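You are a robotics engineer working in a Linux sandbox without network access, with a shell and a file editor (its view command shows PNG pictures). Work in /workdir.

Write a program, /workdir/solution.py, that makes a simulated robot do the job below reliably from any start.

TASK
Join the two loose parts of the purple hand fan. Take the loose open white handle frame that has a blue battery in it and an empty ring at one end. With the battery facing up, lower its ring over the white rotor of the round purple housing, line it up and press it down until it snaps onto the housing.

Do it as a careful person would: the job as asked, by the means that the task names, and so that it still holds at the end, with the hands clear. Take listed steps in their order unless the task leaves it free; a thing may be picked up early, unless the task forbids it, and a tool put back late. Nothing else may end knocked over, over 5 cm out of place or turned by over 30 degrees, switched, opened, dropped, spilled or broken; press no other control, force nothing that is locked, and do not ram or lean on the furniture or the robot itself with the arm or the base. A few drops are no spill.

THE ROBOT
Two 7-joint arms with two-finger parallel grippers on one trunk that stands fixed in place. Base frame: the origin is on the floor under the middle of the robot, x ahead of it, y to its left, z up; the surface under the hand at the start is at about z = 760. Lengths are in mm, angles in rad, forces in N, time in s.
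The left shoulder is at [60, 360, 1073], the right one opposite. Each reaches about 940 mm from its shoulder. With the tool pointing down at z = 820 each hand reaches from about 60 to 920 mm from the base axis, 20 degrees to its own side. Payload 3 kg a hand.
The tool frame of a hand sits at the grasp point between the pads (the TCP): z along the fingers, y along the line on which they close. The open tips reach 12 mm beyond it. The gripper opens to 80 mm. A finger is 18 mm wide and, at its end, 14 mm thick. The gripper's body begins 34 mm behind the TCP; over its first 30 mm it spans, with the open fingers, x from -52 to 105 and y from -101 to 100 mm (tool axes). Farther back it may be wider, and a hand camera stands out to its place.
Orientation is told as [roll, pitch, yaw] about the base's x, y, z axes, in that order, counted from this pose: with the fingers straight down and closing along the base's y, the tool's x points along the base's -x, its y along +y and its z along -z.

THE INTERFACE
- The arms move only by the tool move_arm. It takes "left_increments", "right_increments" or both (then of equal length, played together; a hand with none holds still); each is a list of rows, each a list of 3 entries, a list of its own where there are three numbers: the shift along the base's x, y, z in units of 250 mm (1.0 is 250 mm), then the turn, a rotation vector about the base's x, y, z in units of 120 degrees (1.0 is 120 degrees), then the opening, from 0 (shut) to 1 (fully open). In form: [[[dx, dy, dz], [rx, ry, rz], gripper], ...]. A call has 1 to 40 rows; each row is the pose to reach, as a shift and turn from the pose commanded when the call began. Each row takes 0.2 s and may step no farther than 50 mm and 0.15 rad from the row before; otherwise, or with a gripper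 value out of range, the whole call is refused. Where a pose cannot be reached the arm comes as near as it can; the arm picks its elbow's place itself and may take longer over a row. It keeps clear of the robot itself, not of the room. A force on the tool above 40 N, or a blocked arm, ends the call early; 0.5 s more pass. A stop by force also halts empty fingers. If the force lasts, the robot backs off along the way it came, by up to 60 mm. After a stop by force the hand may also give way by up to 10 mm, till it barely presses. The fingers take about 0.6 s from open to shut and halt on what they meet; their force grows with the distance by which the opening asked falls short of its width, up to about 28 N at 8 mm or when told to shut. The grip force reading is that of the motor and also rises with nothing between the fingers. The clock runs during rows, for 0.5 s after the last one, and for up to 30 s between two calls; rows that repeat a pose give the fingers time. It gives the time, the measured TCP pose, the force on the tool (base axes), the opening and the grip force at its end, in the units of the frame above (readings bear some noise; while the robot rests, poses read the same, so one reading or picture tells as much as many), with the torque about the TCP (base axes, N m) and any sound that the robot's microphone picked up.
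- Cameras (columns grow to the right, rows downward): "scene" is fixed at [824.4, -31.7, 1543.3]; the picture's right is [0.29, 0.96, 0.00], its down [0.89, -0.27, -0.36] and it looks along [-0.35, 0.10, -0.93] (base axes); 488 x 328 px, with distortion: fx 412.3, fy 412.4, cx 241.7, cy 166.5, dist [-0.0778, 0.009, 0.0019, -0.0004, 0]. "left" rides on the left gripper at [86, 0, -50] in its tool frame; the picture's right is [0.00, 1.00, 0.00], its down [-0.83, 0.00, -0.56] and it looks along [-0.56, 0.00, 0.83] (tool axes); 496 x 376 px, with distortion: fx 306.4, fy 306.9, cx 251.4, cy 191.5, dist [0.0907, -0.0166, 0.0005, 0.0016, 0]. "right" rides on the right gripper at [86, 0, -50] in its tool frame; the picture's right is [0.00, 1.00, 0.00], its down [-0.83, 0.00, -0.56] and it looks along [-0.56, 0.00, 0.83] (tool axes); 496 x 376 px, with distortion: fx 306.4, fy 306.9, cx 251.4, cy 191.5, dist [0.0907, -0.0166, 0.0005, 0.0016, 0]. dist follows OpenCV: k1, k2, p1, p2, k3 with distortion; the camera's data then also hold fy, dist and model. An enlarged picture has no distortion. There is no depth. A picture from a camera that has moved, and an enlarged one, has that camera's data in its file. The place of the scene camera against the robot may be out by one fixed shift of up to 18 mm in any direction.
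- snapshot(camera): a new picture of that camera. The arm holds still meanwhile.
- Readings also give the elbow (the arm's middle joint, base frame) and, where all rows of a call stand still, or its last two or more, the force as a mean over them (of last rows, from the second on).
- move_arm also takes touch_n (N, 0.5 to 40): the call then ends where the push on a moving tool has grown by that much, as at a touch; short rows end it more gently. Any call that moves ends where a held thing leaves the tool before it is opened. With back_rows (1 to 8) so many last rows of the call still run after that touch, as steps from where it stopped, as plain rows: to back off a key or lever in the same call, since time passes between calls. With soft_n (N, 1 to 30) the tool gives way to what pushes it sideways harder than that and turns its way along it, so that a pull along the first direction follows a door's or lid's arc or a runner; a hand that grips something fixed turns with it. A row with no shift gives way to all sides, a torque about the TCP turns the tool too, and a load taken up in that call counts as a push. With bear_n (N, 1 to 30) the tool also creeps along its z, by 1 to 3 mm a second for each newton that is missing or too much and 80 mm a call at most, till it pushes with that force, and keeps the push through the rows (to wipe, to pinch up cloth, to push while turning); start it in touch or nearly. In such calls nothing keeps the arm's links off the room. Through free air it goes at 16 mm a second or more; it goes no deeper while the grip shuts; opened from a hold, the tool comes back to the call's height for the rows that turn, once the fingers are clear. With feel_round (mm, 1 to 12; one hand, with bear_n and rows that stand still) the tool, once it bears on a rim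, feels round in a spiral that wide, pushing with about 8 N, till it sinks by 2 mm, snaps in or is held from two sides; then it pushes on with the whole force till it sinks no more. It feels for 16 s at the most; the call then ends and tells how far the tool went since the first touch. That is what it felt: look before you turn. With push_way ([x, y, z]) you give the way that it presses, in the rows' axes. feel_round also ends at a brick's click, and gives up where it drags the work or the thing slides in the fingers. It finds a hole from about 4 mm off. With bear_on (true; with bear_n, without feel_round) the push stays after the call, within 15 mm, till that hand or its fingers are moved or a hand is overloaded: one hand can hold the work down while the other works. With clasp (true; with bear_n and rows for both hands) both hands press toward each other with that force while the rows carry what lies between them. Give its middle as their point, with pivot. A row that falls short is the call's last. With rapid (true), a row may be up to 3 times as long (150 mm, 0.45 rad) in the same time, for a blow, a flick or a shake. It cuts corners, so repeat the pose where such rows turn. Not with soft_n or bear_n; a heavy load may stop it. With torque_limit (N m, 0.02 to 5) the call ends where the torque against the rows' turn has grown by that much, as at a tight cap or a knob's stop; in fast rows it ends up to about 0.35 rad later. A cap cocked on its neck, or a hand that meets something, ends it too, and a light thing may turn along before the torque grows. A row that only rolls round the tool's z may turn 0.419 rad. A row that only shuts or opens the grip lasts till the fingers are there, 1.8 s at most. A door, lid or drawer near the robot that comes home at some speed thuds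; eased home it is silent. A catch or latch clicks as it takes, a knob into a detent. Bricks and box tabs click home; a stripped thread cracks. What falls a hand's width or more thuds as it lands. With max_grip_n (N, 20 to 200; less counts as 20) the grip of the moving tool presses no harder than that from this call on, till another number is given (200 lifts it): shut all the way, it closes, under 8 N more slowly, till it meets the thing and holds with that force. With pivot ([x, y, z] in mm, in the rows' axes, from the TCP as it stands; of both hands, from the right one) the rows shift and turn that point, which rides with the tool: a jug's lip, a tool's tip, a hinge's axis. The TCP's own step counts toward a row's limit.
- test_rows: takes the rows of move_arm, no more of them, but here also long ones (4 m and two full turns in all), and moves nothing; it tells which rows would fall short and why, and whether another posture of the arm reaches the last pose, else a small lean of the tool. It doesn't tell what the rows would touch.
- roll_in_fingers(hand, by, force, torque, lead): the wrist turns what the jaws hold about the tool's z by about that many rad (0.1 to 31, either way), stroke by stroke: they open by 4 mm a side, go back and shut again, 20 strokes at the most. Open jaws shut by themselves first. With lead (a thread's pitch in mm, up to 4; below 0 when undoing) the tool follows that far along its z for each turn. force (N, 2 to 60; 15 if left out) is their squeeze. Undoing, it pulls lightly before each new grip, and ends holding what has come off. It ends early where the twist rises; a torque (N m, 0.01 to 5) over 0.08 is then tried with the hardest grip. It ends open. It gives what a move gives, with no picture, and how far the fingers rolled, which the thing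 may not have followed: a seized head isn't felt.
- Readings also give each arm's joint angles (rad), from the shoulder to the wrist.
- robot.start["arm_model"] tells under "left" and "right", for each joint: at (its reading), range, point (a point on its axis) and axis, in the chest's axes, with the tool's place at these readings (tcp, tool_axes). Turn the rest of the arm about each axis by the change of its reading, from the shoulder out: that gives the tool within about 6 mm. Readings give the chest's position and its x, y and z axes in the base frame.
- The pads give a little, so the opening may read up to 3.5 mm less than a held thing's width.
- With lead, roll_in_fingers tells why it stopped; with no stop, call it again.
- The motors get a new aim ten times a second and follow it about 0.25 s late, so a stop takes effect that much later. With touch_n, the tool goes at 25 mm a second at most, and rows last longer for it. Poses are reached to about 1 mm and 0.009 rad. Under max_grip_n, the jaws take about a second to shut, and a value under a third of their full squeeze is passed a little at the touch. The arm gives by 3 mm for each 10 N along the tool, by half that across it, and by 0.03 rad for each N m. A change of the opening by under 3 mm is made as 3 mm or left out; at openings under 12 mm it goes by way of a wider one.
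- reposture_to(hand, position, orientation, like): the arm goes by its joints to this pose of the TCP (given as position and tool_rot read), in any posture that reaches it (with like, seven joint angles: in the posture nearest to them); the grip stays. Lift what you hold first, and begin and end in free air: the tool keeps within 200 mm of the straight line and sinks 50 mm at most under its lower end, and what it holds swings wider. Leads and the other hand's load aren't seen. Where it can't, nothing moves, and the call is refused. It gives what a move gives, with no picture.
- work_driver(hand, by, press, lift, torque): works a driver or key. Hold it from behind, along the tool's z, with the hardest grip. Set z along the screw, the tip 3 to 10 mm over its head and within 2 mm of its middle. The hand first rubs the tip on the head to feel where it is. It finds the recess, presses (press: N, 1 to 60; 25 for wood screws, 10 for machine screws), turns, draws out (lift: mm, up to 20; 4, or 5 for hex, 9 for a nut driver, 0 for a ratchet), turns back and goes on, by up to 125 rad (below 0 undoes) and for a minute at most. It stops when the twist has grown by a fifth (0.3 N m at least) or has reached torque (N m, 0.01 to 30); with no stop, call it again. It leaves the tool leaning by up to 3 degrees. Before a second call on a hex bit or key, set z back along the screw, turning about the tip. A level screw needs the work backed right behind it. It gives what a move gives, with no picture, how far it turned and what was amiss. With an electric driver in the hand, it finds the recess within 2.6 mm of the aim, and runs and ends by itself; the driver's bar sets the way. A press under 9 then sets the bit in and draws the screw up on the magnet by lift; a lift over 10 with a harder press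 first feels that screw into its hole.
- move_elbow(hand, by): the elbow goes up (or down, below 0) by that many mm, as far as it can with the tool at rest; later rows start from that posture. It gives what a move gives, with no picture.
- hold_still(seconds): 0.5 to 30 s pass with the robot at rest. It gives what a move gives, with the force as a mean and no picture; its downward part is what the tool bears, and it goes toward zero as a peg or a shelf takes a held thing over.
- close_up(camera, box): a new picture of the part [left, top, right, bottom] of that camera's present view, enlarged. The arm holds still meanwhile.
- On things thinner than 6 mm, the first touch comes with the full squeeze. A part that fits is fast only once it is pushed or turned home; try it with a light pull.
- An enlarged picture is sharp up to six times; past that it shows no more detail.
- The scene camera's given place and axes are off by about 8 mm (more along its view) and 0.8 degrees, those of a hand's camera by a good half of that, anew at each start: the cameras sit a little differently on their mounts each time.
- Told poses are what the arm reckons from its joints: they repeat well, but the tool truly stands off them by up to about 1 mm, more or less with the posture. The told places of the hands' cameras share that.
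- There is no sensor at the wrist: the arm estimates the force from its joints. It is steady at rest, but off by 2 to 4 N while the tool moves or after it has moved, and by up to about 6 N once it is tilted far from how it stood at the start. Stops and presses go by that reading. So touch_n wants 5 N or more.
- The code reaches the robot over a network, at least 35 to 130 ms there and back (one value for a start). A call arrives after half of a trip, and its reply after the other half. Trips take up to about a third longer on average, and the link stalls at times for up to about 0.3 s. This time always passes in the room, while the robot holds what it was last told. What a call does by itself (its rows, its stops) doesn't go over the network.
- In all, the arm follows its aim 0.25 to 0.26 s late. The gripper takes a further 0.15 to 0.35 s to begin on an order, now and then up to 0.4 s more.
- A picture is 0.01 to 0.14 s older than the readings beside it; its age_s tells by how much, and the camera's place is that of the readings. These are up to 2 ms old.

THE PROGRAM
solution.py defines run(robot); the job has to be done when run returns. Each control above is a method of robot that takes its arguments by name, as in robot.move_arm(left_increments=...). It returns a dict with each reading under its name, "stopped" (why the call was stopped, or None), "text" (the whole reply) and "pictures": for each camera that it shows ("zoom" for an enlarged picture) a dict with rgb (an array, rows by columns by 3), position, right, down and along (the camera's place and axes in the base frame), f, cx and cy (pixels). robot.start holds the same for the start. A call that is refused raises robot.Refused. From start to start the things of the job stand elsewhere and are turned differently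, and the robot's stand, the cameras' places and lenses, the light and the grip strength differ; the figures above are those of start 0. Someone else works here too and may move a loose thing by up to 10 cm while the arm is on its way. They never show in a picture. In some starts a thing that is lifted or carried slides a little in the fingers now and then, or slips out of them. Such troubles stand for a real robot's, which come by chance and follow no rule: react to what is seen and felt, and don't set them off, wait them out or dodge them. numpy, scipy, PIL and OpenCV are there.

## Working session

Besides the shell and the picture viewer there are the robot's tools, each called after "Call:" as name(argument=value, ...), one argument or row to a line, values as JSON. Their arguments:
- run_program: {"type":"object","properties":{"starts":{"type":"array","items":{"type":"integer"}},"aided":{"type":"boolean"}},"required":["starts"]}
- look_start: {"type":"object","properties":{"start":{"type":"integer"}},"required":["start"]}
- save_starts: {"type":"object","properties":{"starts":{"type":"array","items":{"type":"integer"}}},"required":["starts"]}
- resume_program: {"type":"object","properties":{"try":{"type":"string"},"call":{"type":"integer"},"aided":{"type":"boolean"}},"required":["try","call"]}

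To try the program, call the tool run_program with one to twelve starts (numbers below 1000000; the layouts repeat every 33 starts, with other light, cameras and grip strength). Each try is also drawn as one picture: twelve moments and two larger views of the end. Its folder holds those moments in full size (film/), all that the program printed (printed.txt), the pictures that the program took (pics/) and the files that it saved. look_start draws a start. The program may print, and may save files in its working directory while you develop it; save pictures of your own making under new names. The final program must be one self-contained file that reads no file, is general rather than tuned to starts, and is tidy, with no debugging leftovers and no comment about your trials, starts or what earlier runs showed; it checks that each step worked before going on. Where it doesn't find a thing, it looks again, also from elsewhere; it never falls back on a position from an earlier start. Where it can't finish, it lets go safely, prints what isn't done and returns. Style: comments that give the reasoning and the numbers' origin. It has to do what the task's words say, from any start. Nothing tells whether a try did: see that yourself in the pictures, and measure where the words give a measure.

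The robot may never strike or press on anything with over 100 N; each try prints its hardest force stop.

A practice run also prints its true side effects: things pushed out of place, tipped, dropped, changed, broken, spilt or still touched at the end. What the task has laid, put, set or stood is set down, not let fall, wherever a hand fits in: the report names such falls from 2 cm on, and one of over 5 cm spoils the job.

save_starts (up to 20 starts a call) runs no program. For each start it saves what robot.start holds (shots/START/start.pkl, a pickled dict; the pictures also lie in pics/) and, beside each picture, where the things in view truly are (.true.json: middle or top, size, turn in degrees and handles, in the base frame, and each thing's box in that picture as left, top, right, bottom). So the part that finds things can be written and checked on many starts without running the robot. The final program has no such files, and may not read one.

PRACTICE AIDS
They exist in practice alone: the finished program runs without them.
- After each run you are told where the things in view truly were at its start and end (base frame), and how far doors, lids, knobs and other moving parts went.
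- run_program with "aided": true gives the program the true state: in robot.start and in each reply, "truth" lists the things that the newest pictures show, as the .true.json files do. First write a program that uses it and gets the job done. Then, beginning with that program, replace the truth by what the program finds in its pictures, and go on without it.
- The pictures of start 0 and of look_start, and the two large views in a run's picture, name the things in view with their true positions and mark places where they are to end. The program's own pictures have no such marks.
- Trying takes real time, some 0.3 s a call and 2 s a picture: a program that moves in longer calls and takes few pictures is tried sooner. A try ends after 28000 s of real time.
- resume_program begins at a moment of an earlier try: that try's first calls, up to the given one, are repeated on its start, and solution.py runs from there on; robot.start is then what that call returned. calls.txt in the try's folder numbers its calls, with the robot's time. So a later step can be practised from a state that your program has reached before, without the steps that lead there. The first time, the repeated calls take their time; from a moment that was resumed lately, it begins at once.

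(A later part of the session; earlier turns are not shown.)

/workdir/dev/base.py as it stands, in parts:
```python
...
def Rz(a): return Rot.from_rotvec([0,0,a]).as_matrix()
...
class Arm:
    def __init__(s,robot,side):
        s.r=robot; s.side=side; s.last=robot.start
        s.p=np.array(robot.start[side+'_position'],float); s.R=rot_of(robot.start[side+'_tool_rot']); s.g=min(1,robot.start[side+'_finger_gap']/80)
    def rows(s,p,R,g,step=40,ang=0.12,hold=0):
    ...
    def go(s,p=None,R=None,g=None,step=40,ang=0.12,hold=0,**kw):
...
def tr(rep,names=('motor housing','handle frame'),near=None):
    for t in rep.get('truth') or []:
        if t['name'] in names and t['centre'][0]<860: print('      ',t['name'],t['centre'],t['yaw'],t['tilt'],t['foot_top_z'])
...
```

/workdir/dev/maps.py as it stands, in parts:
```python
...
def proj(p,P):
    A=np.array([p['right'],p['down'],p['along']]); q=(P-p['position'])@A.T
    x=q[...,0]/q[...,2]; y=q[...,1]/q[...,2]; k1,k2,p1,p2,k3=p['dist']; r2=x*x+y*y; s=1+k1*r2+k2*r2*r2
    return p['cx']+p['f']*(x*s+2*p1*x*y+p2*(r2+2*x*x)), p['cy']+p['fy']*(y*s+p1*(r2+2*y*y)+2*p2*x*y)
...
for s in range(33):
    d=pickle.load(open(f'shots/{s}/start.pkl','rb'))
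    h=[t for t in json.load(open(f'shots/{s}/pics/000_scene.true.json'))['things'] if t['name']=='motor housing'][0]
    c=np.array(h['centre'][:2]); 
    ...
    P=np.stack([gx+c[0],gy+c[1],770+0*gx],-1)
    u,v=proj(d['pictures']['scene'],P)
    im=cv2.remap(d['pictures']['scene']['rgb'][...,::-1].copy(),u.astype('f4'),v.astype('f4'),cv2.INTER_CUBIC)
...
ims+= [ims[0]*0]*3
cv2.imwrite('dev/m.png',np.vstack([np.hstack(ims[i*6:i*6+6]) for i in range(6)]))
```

```bash
cd /workdir; cat dev/base.py > solution.py; cat >> solution.py <<'E'
N=('motor housing','cooling plate')
def run(robot):
    a=Arm(robot,'right'); a.g=0
    p0=a.p.copy(); R=a.R.copy()
    c=np.array([38,26,0.])/46; t=np.array([-c[1],c[0],0])
    a.go(p0+[0,0,3],step=3)
    for d in (-10,-20,-30):
        a.go(p0+t*d+[0,0,3],step=4)
        print(d);tr(robot.snapshot(camera='right'),N)
    a.go(p0+t*d,step=3)
    a.go(g=1,hold=4)
    a.go(a.p+[0,0,90],step=15,hold=1)
    tr(robot.snapshot(camera='right'),N)
E
```

```text
(no output)
```

Call:
resume_program(
  try="runs/009_start9",
  call=7,
  aided=true,
)

```text
start 9: the program ran to its end; ended at 21 s after 11 calls; force stops 0; side effects: cooler was pushed out of place; picture: runs/011_start9/film.png
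truly, at the start (base frame, mm): motor housing middle [752.0, -226.0, 773.0], turned -175.0 degrees; small screw middle [479.0, -450.0, 761.0], turned 16.0 degrees; screw tray middle [634.0, -443.0, 773.0], turned -129.0 degrees; battery cell middle [733.0, 3.0, 772.0], turned -135.0 degrees; small screw middle [486.0, -473.0, 761.0], turned 36.0 degrees; small screw middle [494.0, -477.0, 761.0], turned -109.0 degrees; small screw middle [490.0, -479.0, 761.0], turned -123.0 degrees; small screw middle [495.0, -487.0, 761.0], turned 71.0 degrees; small screw middle [517.0, -492.0, 761.0], turned -94.0 degrees; small screw middle [509.0, -493.0, 761.0], turned -67.0 degrees; small screw middle [488.0, -488.0, 761.0], turned 50.0 degrees; small screw middle [502.0, -494.0, 761.0], turned 142.0 degrees; small screw middle [482.0, -486.0, 761.0], turned -118.0 degrees; small screw middle [470.0, -480.0, 761.0], turned -159.0 degrees; small screw middle [491.0, -494.0, 761.0], turned -23.0 degrees; small screw middle [503.0, -499.0, 761.0], turned -6.0 degrees
truly, at the end (base frame, mm): motor housing middle [769.0, -251.0, 773.0], turned -175.0 degrees; fan rotor middle [769.0, -251.0, 793.0], turned to -0.1 degrees (shut 0.0, open 360.0); motor lead middle [760.0, -211.0, 775.0]; cooling plate middle [797.0, -219.0, 762.0], turned 170.0 degrees; motor plug middle [743.0, -196.0, 763.0], turned 168.0 degrees; small screw middle [695.0, -341.0, 780.0], turned -110.0 degrees; small screw middle [699.0, -345.0, 780.0], turned -134.0 degrees; handle screw middle [692.0, -338.0, 779.0], turned -135.0 degrees; small screw middle [703.0, -348.0, 780.0], turned -77.0 degrees; small screw middle [707.0, -351.0, 780.0], turned -70.0 degrees; round hanging loop middle [800.0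, -147.0, 769.0], turned -115.0 degrees; small screw middle [711.0, -354.0, 780.0], turned -60.0 degrees; small screw middle [688.0, -342.0, 780.0], turned -54.0 degrees; small screw middle [692.0, -345.0, 780.0], turned -97.0 degrees; small screw middle [696.0, -349.0, 780.0], turned -82.0 degrees; small screw middle [699.0, -352.0, 780.0], turned -133.0 degrees
truly, parts that move: fan rotor turns from 0 (shut) to 360 (open) degrees: -0 at the start, -0 to -0 on the way, -0 at the end; fan rotor turns from 0 (shut) to 360 (open) degrees: -0 at the start, -0 to -0 on the way, -0 at the end; fan rotor turns from 0 (shut) to 360 (open) degrees: -0 at the start, -0 to -0 on the way, -0 at the end; fan rotor turns from 0 (shut) to 360 (open) degrees: -0 at the start, -0 to -0 on the way, -0 at the end; fan rotor turns from 0 (shut) to 360 (open) degrees: 0 at the start, 0 to 0 on the way, -0 at the end; fan rotor turns from 0 (shut) to 360 (open) degrees: -0 at the start, -0 to -0 on the way, 0 at the end; fan rotor turns from 0 (shut) to 360 (open) degrees: -0 at the start, -0.1 to -0 on the way, -0.1 at the end; fan rotor turns from 0 (shut) to 360 (open) degrees: -0.1 at the start, -0.1 to -0.1 on the way, -0.1 at the end
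-10
       motor housing [757.0, -234.0, 776.0] -175.0 0 [763.0, 789.0]
       cooling plate [789.0, -207.0, 763.0] 139.0 4 [760.0, 765.0]
-20
       motor housing [763.0, -243.0, 777.0] -175.0 0 [764.0, 790.0]
       cooling plate [792.0, -213.0, 763.0] 160.0 7 [760.0, 766.0]
-30
       motor housing [769.0, -251.0, 776.0] -175.0 0 [763.0, 789.0]
       cooling plate [797.0, -219.0, 763.0] 171.0 7 [760.0, 766.0]
       motor housing [769.0, -251.0, 773.0] -175.0 0 [760.0, 786.0]
       cooling plate [797.0, -219.0, 762.0] 170.0 0 [760.0, 764.0]
```

```bash
cd /workdir; cat dev/base.py > solution.py; cat >> solution.py <<'E'
N=('motor housing','cooling plate')
def run(robot):
    a=Arm(robot,'right'); a.g=0
    p0=a.p.copy(); R=a.R.copy()
    c=np.array([38,26,0.])/46; t=np.array([-c[1],c[0],0])
    a.go(p0+[0,0,3],step=3)
    for d in (-20,-44):
        a.go(p0+c*d+[0,0,3],step=4)
        print(d);tr(robot.snapshot(camera='right'),N)
    a.go(p0+c*d,step=3)
    a.go(g=1,hold=4)
    a.go(a.p+[0,0,90],step=15,hold=1)
    tr(robot.snapshot(camera='right'),N)
E
```

```text
(no output)
```

Call:
resume_program(
  try="runs/009_start9",
  call=7,
  aided=true,
)

```text
start 9: the program ran to its end; ended at 21 s after 9 calls; force stops 0; side effects: none; picture: runs/012_start9/film.png
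truly, at the start (base frame, mm): motor housing middle [752.0, -226.0, 773.0], turned -175.0 degrees; small screw middle [479.0, -450.0, 761.0], turned 16.0 degrees; screw tray middle [634.0, -443.0, 773.0], turned -129.0 degrees; battery cell middle [733.0, 3.0, 772.0], turned -135.0 degrees; small screw middle [486.0, -473.0, 761.0], turned 36.0 degrees; small screw middle [494.0, -477.0, 761.0], turned -109.0 degrees; small screw middle [490.0, -479.0, 761.0], turned -123.0 degrees; small screw middle [495.0, -487.0, 761.0], turned 71.0 degrees; small screw middle [517.0, -492.0, 761.0], turned -94.0 degrees; small screw middle [509.0, -493.0, 761.0], turned -67.0 degrees; small screw middle [488.0, -488.0, 761.0], turned 50.0 degrees; small screw middle [502.0, -494.0, 761.0], turned 142.0 degrees; small screw middle [482.0, -486.0, 761.0], turned -118.0 degrees; small screw middle [470.0, -480.0, 761.0], turned -159.0 degrees; small screw middle [491.0, -494.0, 761.0], turned -23.0 degrees; small screw middle [503.0, -499.0, 761.0], turned -6.0 degrees
truly, at the end (base frame, mm): motor housing middle [716.0, -251.0, 773.0], turned -175.0 degrees; fan rotor middle [716.0, -251.0, 793.0], turned to -0.0 degrees (shut 0.0, open 360.0); motor lead middle [712.0, -208.0, 775.0]; cooling plate middle [753.0, -226.0, 762.0], turned 124.0 degrees; motor plug middle [706.0, -185.0, 764.0], turned 135.0 degrees; handle screw middle [692.0, -338.0, 779.0], turned -135.0 degrees; small screw middle [695.0, -341.0, 780.0], turned -110.0 degrees; small screw middle [688.0, -342.0, 780.0], turned -54.0 degrees; small screw middle [692.0, -345.0, 780.0], turned -97.0 degrees; square hanging loop middle [593.0, -262.0, 761.0], turned 159.0 degrees; round hanging loop middle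 [800.0, -147.0, 769.0], turned -115.0 degrees; screw tray middle [709.0, -396.0, 773.0], turned -131.0 degrees; handle frame middle [879.0, -185.0, 781.0], turned -115.0 degrees; rear shell middle [879.0, -185.0, 793.0], turned -115.0 degrees; fan rotor middle [924.0, -206.0, 796.0], turned to -0.0 degrees (shut 0.0, open 360.0); screw tray middle [634.0, -443.0, 773.0], turned -129.0 degrees
truly, parts that move: fan rotor turns from 0 (shut) to 360 (open) degrees: -0 at the start, -0 to -0 on the way, -0 at the end; fan rotor turns from 0 (shut) to 360 (open) degrees: -0 at the start, -0 to -0 on the way, -0 at the end; fan rotor turns from 0 (shut) to 360 (open) degrees: 0 at the start, 0 to 0 on the way, 0 at the end; fan rotor turns from 0 (shut) to 360 (open) degrees: -0 at the start, -0 to -0 on the way, -0 at the end; fan rotor turns from 0 (shut) to 360 (open) degrees: 0 at the start, 0 to 0 on the way, -0 at the end; fan rotor turns from 0 (shut) to 360 (open) degrees: -0 at the start, -0 to -0 on the way, -0 at the end
-20
       motor housing [736.0, -238.0, 776.0] -175.0 0 [763.0, 789.0]
       cooling plate [773.0, -213.0, 763.0] 125.0 7 [760.0, 766.0]
-44
       motor housing [716.0, -251.0, 776.0] -175.0 0 [763.0, 789.0]
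       cooling plate [753.0, -226.0, 763.0] 124.0 7 [760.0, 766.0]
       motor housing [716.0, -251.0, 773.0] -175.0 0 [760.0, 786.0]
       cooling plate [753.0, -226.0, 762.0] 124.0 0 [760.0, 764.0]
```

```bash
cd /workdir
cat dev/base.py > solution.py; cat >> solution.py <<'E'
def get(rep):
    o={}
    for t in rep.get('truth') or []:
        if t['name'] in ('motor housing','cooling plate') and t['centre'][0]<860: o[t['name']]=t['centre']+[t['yaw'],t['tilt']]
    return o.get('motor housing'),o.get('cooling plate')
def run(robot):
    a=Arm(robot,'right'); a.g=0
    p0=a.p.copy(); R=a.R.copy()
    c=np.array([38,26,0.])/46; t=np.array([-c[1],c[0],0])
    log=[]
    def rec(tag,rep):
        h,k=get(rep); log.append((tag,h,k)); return h,k
    base=p0-c*42
    for lift in (6,10,15,20,26):
        h,k=rec('lift',a.go(p0+[0,0,lift],step=4,hold=1)); print('lift',lift,h,k)
    for lift in (15,8,3,0):
        h,k=rec('lift',a.go(p0+[0,0,lift],step=4,hold=1)); print('lift',lift,h,k)
    tests=[(35,45,0),(35,-45,0),(50,45,0),(50,-45,0),(20,45,0),(20,-45,0),(0,30,0),(0,-30,0),(35,35,-35),(35,-35,-35),(45,0,25)]
    for rho,deg,dr in tests:
        a.go(base+[0,0,3],R,step=6); h0,k0=rec('reset',a.go(base+[0,0,0.],hold=1))
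        a.go(base+[0,0,3],R)
        out=[]
        for f in (1/3,2/3,1):
            M=Rz(np.radians(deg*f)); q=base+c*rho-M@(c*rho)+c*dr*f
            h,k=rec((rho,deg,dr,f),a.go(q+[0,0,3],M@R,step=4,ang=0.08))
            out.append(k and (k[3]-k0[3],round(float(np.hypot(k[0]-k0[0],k[1]-k0[1])))))
        h,k=rec((rho,deg,dr,'down'),a.go(q,hold=1))
        print((rho,deg,dr),'start',k0,out,'down',k and k[3]-k0[3],k and k[4])
        a.go(q+[0,0,26],step=8); a.go(p0+[0,0,26],R,step=10); a.go(p0-c*15+[0,0,3],step=4)
    pickle.dump(log,open('log.pkl','wb'))
E
```

```text
(no output)
```

Call:
resume_program(
  try="runs/009_start9",
  call=7,
  aided=true,
)

```text
start 9: the program ran to its end; ended at 172 s after 119 calls; force stops 0; side effects: housing is still touched; picture: runs/013_start9/film.png
truly, at the start (base frame, mm): motor housing middle [752.0, -226.0, 773.0], turned -175.0 degrees; small screw middle [479.0, -450.0, 761.0], turned 16.0 degrees; screw tray middle [634.0, -443.0, 773.0], turned -129.0 degrees; battery cell middle [733.0, 3.0, 772.0], turned -135.0 degrees; small screw middle [486.0, -473.0, 761.0], turned 36.0 degrees; small screw middle [494.0, -477.0, 761.0], turned -109.0 degrees; small screw middle [490.0, -479.0, 761.0], turned -123.0 degrees; small screw middle [495.0, -487.0, 761.0], turned 71.0 degrees; small screw middle [517.0, -492.0, 761.0], turned -94.0 degrees; small screw middle [509.0, -493.0, 761.0], turned -67.0 degrees; small screw middle [488.0, -488.0, 761.0], turned 50.0 degrees; small screw middle [502.0, -494.0, 761.0], turned 142.0 degrees; small screw middle [482.0, -486.0, 761.0], turned -118.0 degrees; small screw middle [470.0, -480.0, 761.0], turned -159.0 degrees; small screw middle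 [491.0, -494.0, 761.0], turned -23.0 degrees; small screw middle [503.0, -499.0, 761.0], turned -6.0 degrees
truly, at the end (base frame, mm): motor housing middle [742.0, -242.0, 775.0], turned -175.0 degrees; fan rotor middle [742.0, -243.0, 795.0], turned to 0.1 degrees (shut 0.0, open 360.0); cooling plate middle [775.0, -218.0, 763.0], turned 136.0 degrees; round hanging loop middle [800.0, -147.0, 769.0], turned -115.0 degrees; handle frame middle [879.0, -185.0, 781.0], turned -115.0 degrees; square hanging loop middle [593.0, -262.0, 761.0], turned 159.0 degrees; rear shell middle [879.0, -185.0, 793.0], turned -115.0 degrees; screw tray middle [709.0, -396.0, 773.0], turned -131.0 degrees; fan rotor middle [924.0, -206.0, 796.0], turned to -0.0 degrees (shut 0.0, open 360.0); cooling plate middle [913.0, -170.0, 762.0], turned -153.0 degrees; hand fan middle [927.0, -207.0, 776.0], turned -115.0 degrees; handle frame middle [757.0, -22.0, 771.0], turned -135.0 degrees; screw tray middle [634.0, -443.0, 773.0], turned -129.0 degrees; battery cell middle [733.0, 3.0, 772.0], turned -135.0 degrees; rear shell middle [942.0, -447.0, 779.0], turned -135.0 degrees; rear shell middle [1021.0, -21.0, 784.0], turned 69.0 degrees
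truly, parts that move: fan rotor turns from 0 (shut) to 360 (open) degrees: -0 at the start, -0 to -0 on the way, -0 at the end; fan rotor turns from 0 (shut) to 360 (open) degrees: -0 at the start, -0 to -0 on the way, -0 at the end; fan rotor turns from 0 (shut) to 360 (open) degrees: -0 at the start, -0 to -0 on the way, -0 at the end; fan rotor turns from 0 (shut) to 360 (open) degrees: -0 at the start, -0 to -0 on the way, -0 at the end; fan rotor turns from 0 (shut) to 360 (open) degrees: -0 at the start, -0 to -0 on the way, -0 at the end; fan rotor turns from 0 (shut) to 360 (open) degrees: -0 at the start, -0 to -0 on the way, -0 at the end; fan rotor turns from 0 (shut) to 360 (open) degrees: -0 at the start, -0 to -0 on the way, -0 at the end; fan rotor turns from 0 (shut) to 360 (open) degrees: -0 at the start, -0 to -0 on the way, -0 at the end
lift 6 [752.0, -226.0, 779.0, -175.0, 0] [789.0, -202.0, 764.0, 124.0, 15]
lift 10 [751.0, -227.0, 783.0, -175.0, 0] [787.0, -203.0, 766.0, 124.0, 26]
lift 15 [752.0, -226.0, 788.0, -175.0, 0] [786.0, -204.0, 768.0, 124.0, 42]
lift 20 [752.0, -226.0, 793.0, -175.0, 0] [781.0, -208.0, 770.0, 124.0, 74]
lift 26 [752.0, -226.0, 799.0, -175.0, 0] [777.0, -210.0, 776.0, 124.0, 89]
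SHORT None [ 751.7 -226.5  800.8] [ 752.9 -225.9  805.2]
lift 15 [753.0, -226.0, 792.0, -175.0, 1] [778.0, -209.0, 770.0, 124.0, 93]
SHORT None [ 751.7 -226.5  793.8] [ 755.  -225.5  804.3]
lift 8 [755.0, -225.0, 791.0, -175.0, 2] [779.0, -209.0, 769.0, 124.0, 94]
SHORT None [ 751.7 -226.5  788.8] [ 755.4 -225.4  800.7]
lift 3 [756.0, -225.0, 790.0, -176.0, 6] [780.0, -209.0, 769.0, 124.0, 97]
SHORT None [ 751.7 -226.5  785.8] [ 755.3 -224.9  798.8]
lift 0 [756.0, -224.0, 789.0, -175.0, 7] [781.0, -209.0, 769.0, 123.0, 95]
(35, 45, 0) start [753.0, -227.0, 764.0, 122.0, 12] [(0.0, 0), (4.0, 1), (14.0, 2)] down 16.0 12
(35, -45, 0) start [753.0, -226.0, 764.0, 125.0, 12] [(-3.0, 1), (-3.0, 1), (-12.0, 2)] down -15.0 11
(50, 45, 0) start [754.0, -225.0, 764.0, 124.0, 13] [(6.0, 2), (15.0, 4), (28.0, 6)] down 28.0 11
(50, -45, 0) start [753.0, -226.0, 764.0, 127.0, 10] [(-8.0, 2), (-19.0, 5), (-28.0, 8)] down -28.0 13
SHORT None [ 739.30869565 -234.97826087  788.8       ] [ 740.2 -234.1  797.4]
(20, 45, 0) start [754.0, -226.0, 764.0, 120.0, 13] [(-6.0, 2), (-1.0, 6), (10.0, 11)] down 14.0 14
(20, -45, 0) start [753.0, -226.0, 764.0, 124.0, 11] [(6.0, 1), (5.0, 4), (-10.0, 11)] down -13.0 13
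(0, 30, 0) start [753.0, -226.0, 764.0, 126.0, 12] [(-12.0, 2), (-20.0, 7), (-12.0, 13)] down -9.0 13
(0, -30, 0) start [753.0, -226.0, 764.0, 124.0, 10] [(9.0, 2), (15.0, 7), (7.0, 14)] down 4.0 12
(35, 35, -35) start [753.0, -226.0, 764.0, 125.0, 11] [(0.0, 10), (2.0, 21), (3.0, 33)] down 3.0 10
(35, -35, -35) start [755.0, -228.0, 762.0, 125.0, 2] [(-2.0, 11), (-4.0, 23), (-4.0, 35)] down -4.0 2
(45, 0, 25) start [756.0, -228.0, 762.0, 125.0, 1] [(-1.0, 3), (2.0, 11), (4.0, 20)] down 4.0 0
```

```bash
cd /workdir
cat > dev/crops.py <<'E'
import json,pickle,numpy as np,cv2,sys
from maps_p import proj
tiles=[]
for s in range(33):
    d=pickle.load(open(f'shots/{s}/start.pkl','rb'))
    h=[t for t in json.load(open(f'shots/{s}/pics/000_scene.true.json'))['things'] if t['name']=='motor housing'][0]
    row=[]
    for c in ('scene','left','right'):
        p=d['pictures'][c]; u,v=proj(p,np.array(h['centre'])+[0,0,5])
        w=p['f']*55/np.linalg.norm(p['position']-h['centre'])
        M=np.array([[w/50,0,u-w],[0,w/50,v-w]])
        row.append(cv2.warpAffine(p['rgb'][...,::-1].copy(),M,(100,100),flags=cv2.INTER_CUBIC|cv2.WARP_INVERSE_MAP))
    t=np.hstack(row); cv2.putText(t,str(s),(2,12),0,.45,(0,255,255),1); tiles.append(t)
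    if s%4==0: print(s,[ (np.round(d['pictures'][c]['position']-d[c+'_position'],1).tolist(),d['pictures'][c]['f'],d['pictures'][c]['rgb'].shape[:2],d['pictures'][c]['along'].round(2).tolist(),d['pictures'][c]['dist'][0]) for c in ('left','right')])
tiles+=[tiles[0]*0]*2
cv2.imwrite('dev/m.png',np.vstack([np.hstack(tiles[i*5:i*5+5]) for i in range(7)]))
E
sed -n 1,5p dev/maps.py > dev/maps_p.py; python3 dev/crops.py
```

```text
0 [([-85.5, 0.4, 50.3], 306.4, (376, 496), [0.56, 0.0, -0.83], np.float64(0.0907)), ([-86.2, 0.2, 50.9], 306.4, (376, 496), [0.56, 0.0, -0.83], np.float64(0.0907))]
4 [([-86.3, 1.1, 50.4], 306.4, (376, 496), [0.56, -0.0, -0.83], np.float64(0.0907)), ([-86.6, 0.0, 51.0], 306.4, (376, 496), [0.56, 0.0, -0.83], np.float64(0.0907))]
8 [([-86.3, -0.7, 50.3], 306.4, (376, 496), [0.56, 0.0, -0.83], np.float64(0.0907)), ([-85.9, 0.1, 50.9], 306.4, (376, 496), [0.56, 0.0, -0.83], np.float64(0.0907))]
12 [([-85.5, -0.6, 50.3], 306.4, (376, 496), [0.56, 0.0, -0.83], np.float64(0.0907)), ([-86.3, -0.1, 50.9], 306.4, (376, 496), [0.56, -0.0, -0.83], np.float64(0.0907))]
16 [([-85.1, 0.0, 50.7], 306.4, (376, 496), [0.56, -0.0, -0.83], np.float64(0.0907)), ([-86.4, 0.1, 50.9], 306.4, (376, 496), [0.56, 0.0, -0.83], np.float64(0.0907))]
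20 [([-86.6, -1.5, 50.1], 306.4, (376, 496), [0.57, 0.0, -0.82], np.float64(0.0907)), ([-86.1, -0.1, 50.4], 306.4, (376, 496), [0.56, 0.0, -0.83], np.float64(0.0907))]
24 [([-86.1, -1.4, 50.5], 306.4, (376, 496), [0.56, 0.0, -0.83], np.float64(0.0907)), ([-86.0, 0.0, 50.9], 306.4, (376, 496), [0.56, 0.0, -0.83], np.float64(0.0907))]
28 [([-86.5, -1.2, 50.4], 306.4, (376, 496), [0.56, 0.0, -0.83], np.float64(0.0907)), ([-85.6, -0.2, 50.7], 306.4, (376, 496), [0.56, 0.0, -0.83], np.float64(0.0907))]
32 [([-86.6, 0.6, 50.1], 306.4, (376, 496), [0.56, 0.0, -0.83], np.float64(0.0907)), ([-86.2, 0.0, 50.5], 306.4, (376, 496), [0.56, 0.0, -0.83], np.float64(0.0907))]
```

View /workdir/dev/m.png

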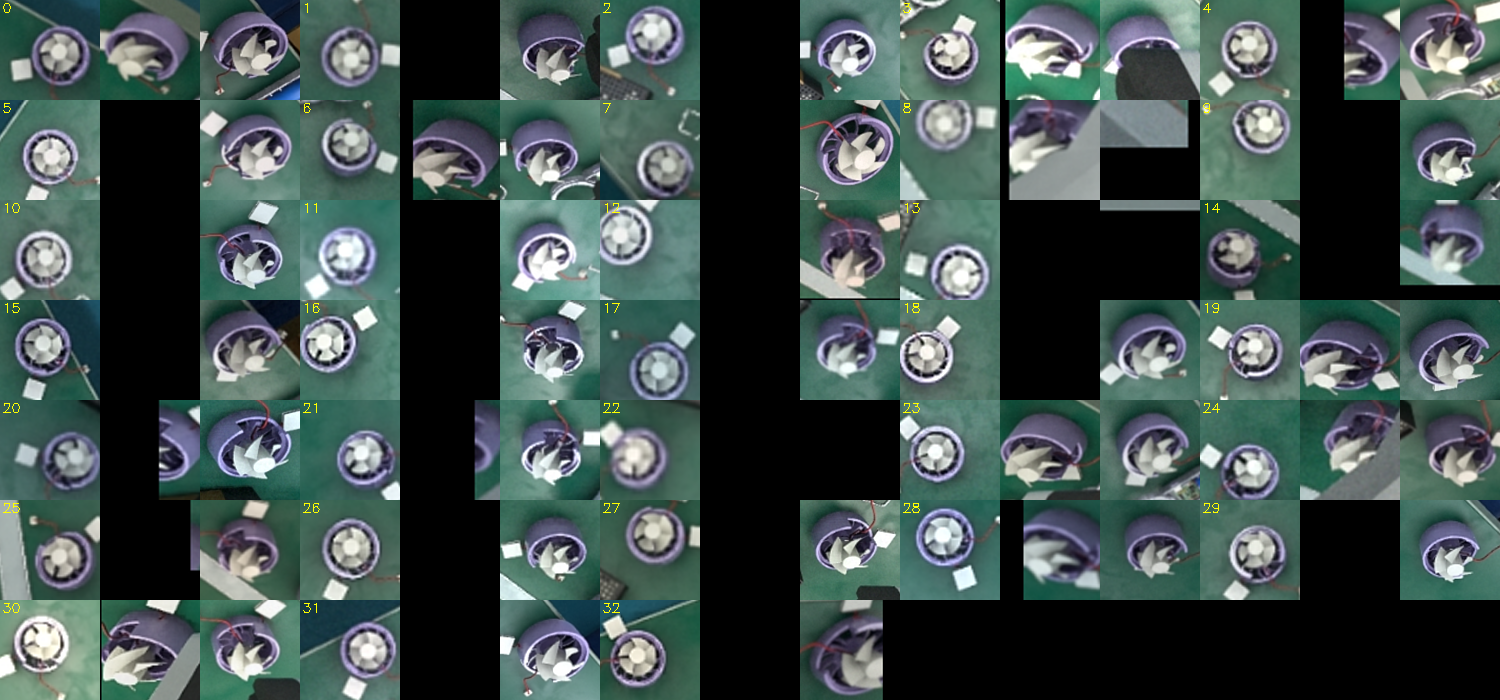

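```bash
cd /workdir; ls; ls dev runs; cat dev/base.py; cat dev/maps_p.py; cat dev/mont.py
```

```text
dev
pics
runs
shots
solution.py
start0
dev:
base.py
crops.py
m.png
m2.png
maps.py
maps_p.py
mont.py
off005.npy
ov.py
scene0.png
scene1.png
scene2.png
scene3.png
summ.py
tri.py

runs:
002_start1
004_start0
005_start0
006_start0
007_start9
008_start9
009_start9
010_start9
011_start9
012_start9
013_start9
import numpy as np, pickle
from scipy.spatial.transform import Rotation as Rot
R0=np.diag([-1.,1.,-1.])
def rot_of(rpy): return Rot.from_euler('xyz',rpy).as_matrix()@R0
def Rz(a): return Rot.from_rotvec([0,0,a]).as_matrix()
def Ry(a): return Rot.from_rotvec([0,a,0]).as_matrix()
class Arm:
    def __init__(s,robot,side):
        s.r=robot; s.side=side; s.last=robot.start
        s.p=np.array(robot.start[side+'_position'],float); s.R=rot_of(robot.start[side+'_tool_rot']); s.g=min(1,robot.start[side+'_finger_gap']/80)
    def rows(s,p,R,g,step=40,ang=0.12,hold=0):
        d=np.array(p)-s.p; rv=Rot.from_matrix(R@s.R.T).as_rotvec()
        n=max(1,int(np.ceil(max(np.linalg.norm(d)/step,np.linalg.norm(rv)/ang))))
        rows=[[list(d*k/n/250),list(rv*k/n/np.radians(120)),g] for k in range(1,n+1)]
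        return rows+[rows[-1]]*hold
    def go(s,p=None,R=None,g=None,step=40,ang=0.12,hold=0,**kw):
        p=s.p if p is None else np.array(p,float); R=s.R if R is None else R; g=s.g if g is None else g
        rep=s.r.move_arm(**{s.side+'_increments':s.rows(p,R,g,step,ang,hold)},**kw)
        s.last=rep; s.g=g
        mp=np.array(rep[s.side+'_position']); mR=rot_of(rep[s.side+'_tool_rot'])
        if rep['stopped'] or np.linalg.norm(mp-p)>4 : 
            print('SHORT',rep['stopped'],p,mp); s.p,s.R=(mp,mR) if rep['stopped'] or 'out of reach' in rep['text'] else (p,R)
        else: s.p=p; s.R=R
        return rep
    def look(s,target,dist,yaw,pitch=0.):
        R=Rz(yaw)@Ry(pitch)@R0
        along=R@np.array([-.5613,0,.8277]); cam=np.array(target)-along*dist
        return s.go(cam-R@np.array([86,0,-50.]),R,hold=1)
def tr(rep,names=('motor housing','handle frame'),near=None):
    for t in rep.get('truth') or []:
        if t['name'] in names and t['centre'][0]<860: print('      ',t['name'],t['centre'],t['yaw'],t['tilt'],t['foot_top_z'])
def st(rep,s='right'):
    print(rep['time'],rep[s+'_position'],rep[s+'_tool_rot'],'F',rep[s+'_ft_force'],'M',rep[s+'_moment'],'gap',rep[s+'_finger_gap'],rep[s+'_grasp_force'],rep['stopped'],[k for k in rep if not k.startswith(('left','right','chest','time','stopped','text','pictures','truth'))], [l for l in rep['text'].split('\n') if not l.startswith(('left_','right_','chest','time','right joints','left joints'))])
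import json,pickle,numpy as np,cv2
def proj(p,P):
    A=np.array([p['right'],p['down'],p['along']]); q=(P-p['position'])@A.T
    x=q[...,0]/q[...,2]; y=q[...,1]/q[...,2]; k1,k2,p1,p2,k3=p['dist']; r2=x*x+y*y; s=1+k1*r2+k2*r2*r2
    return p['cx']+p['f']*(x*s+2*p1*x*y+p2*(r2+2*x*x)), p['cy']+p['fy']*(y*s+p1*(r2+2*y*y)+2*p2*x*y)
import sys
from PIL import Image, ImageDraw
out=sys.argv[1]; cols=int(sys.argv[2]); sc=float(sys.argv[3]); fs=sys.argv[4:]
ims=[Image.open(f).convert('RGB') for f in fs]
ims=[i.resize((int(i.width*sc),int(i.height*sc)),Image.LANCZOS) for i in ims]
w=max(i.width for i in ims); h=max(i.height for i in ims)
M=Image.new('RGB',(w*cols,h*((len(ims)+cols-1)//cols)))
for k,(i,f) in enumerate(zip(ims,fs)):
    ImageDraw.Draw(i).text((3,3),f[-40:],fill=(255,255,0)); M.paste(i,((k%cols)*w,(k//cols)*h))
M.save(out)
```

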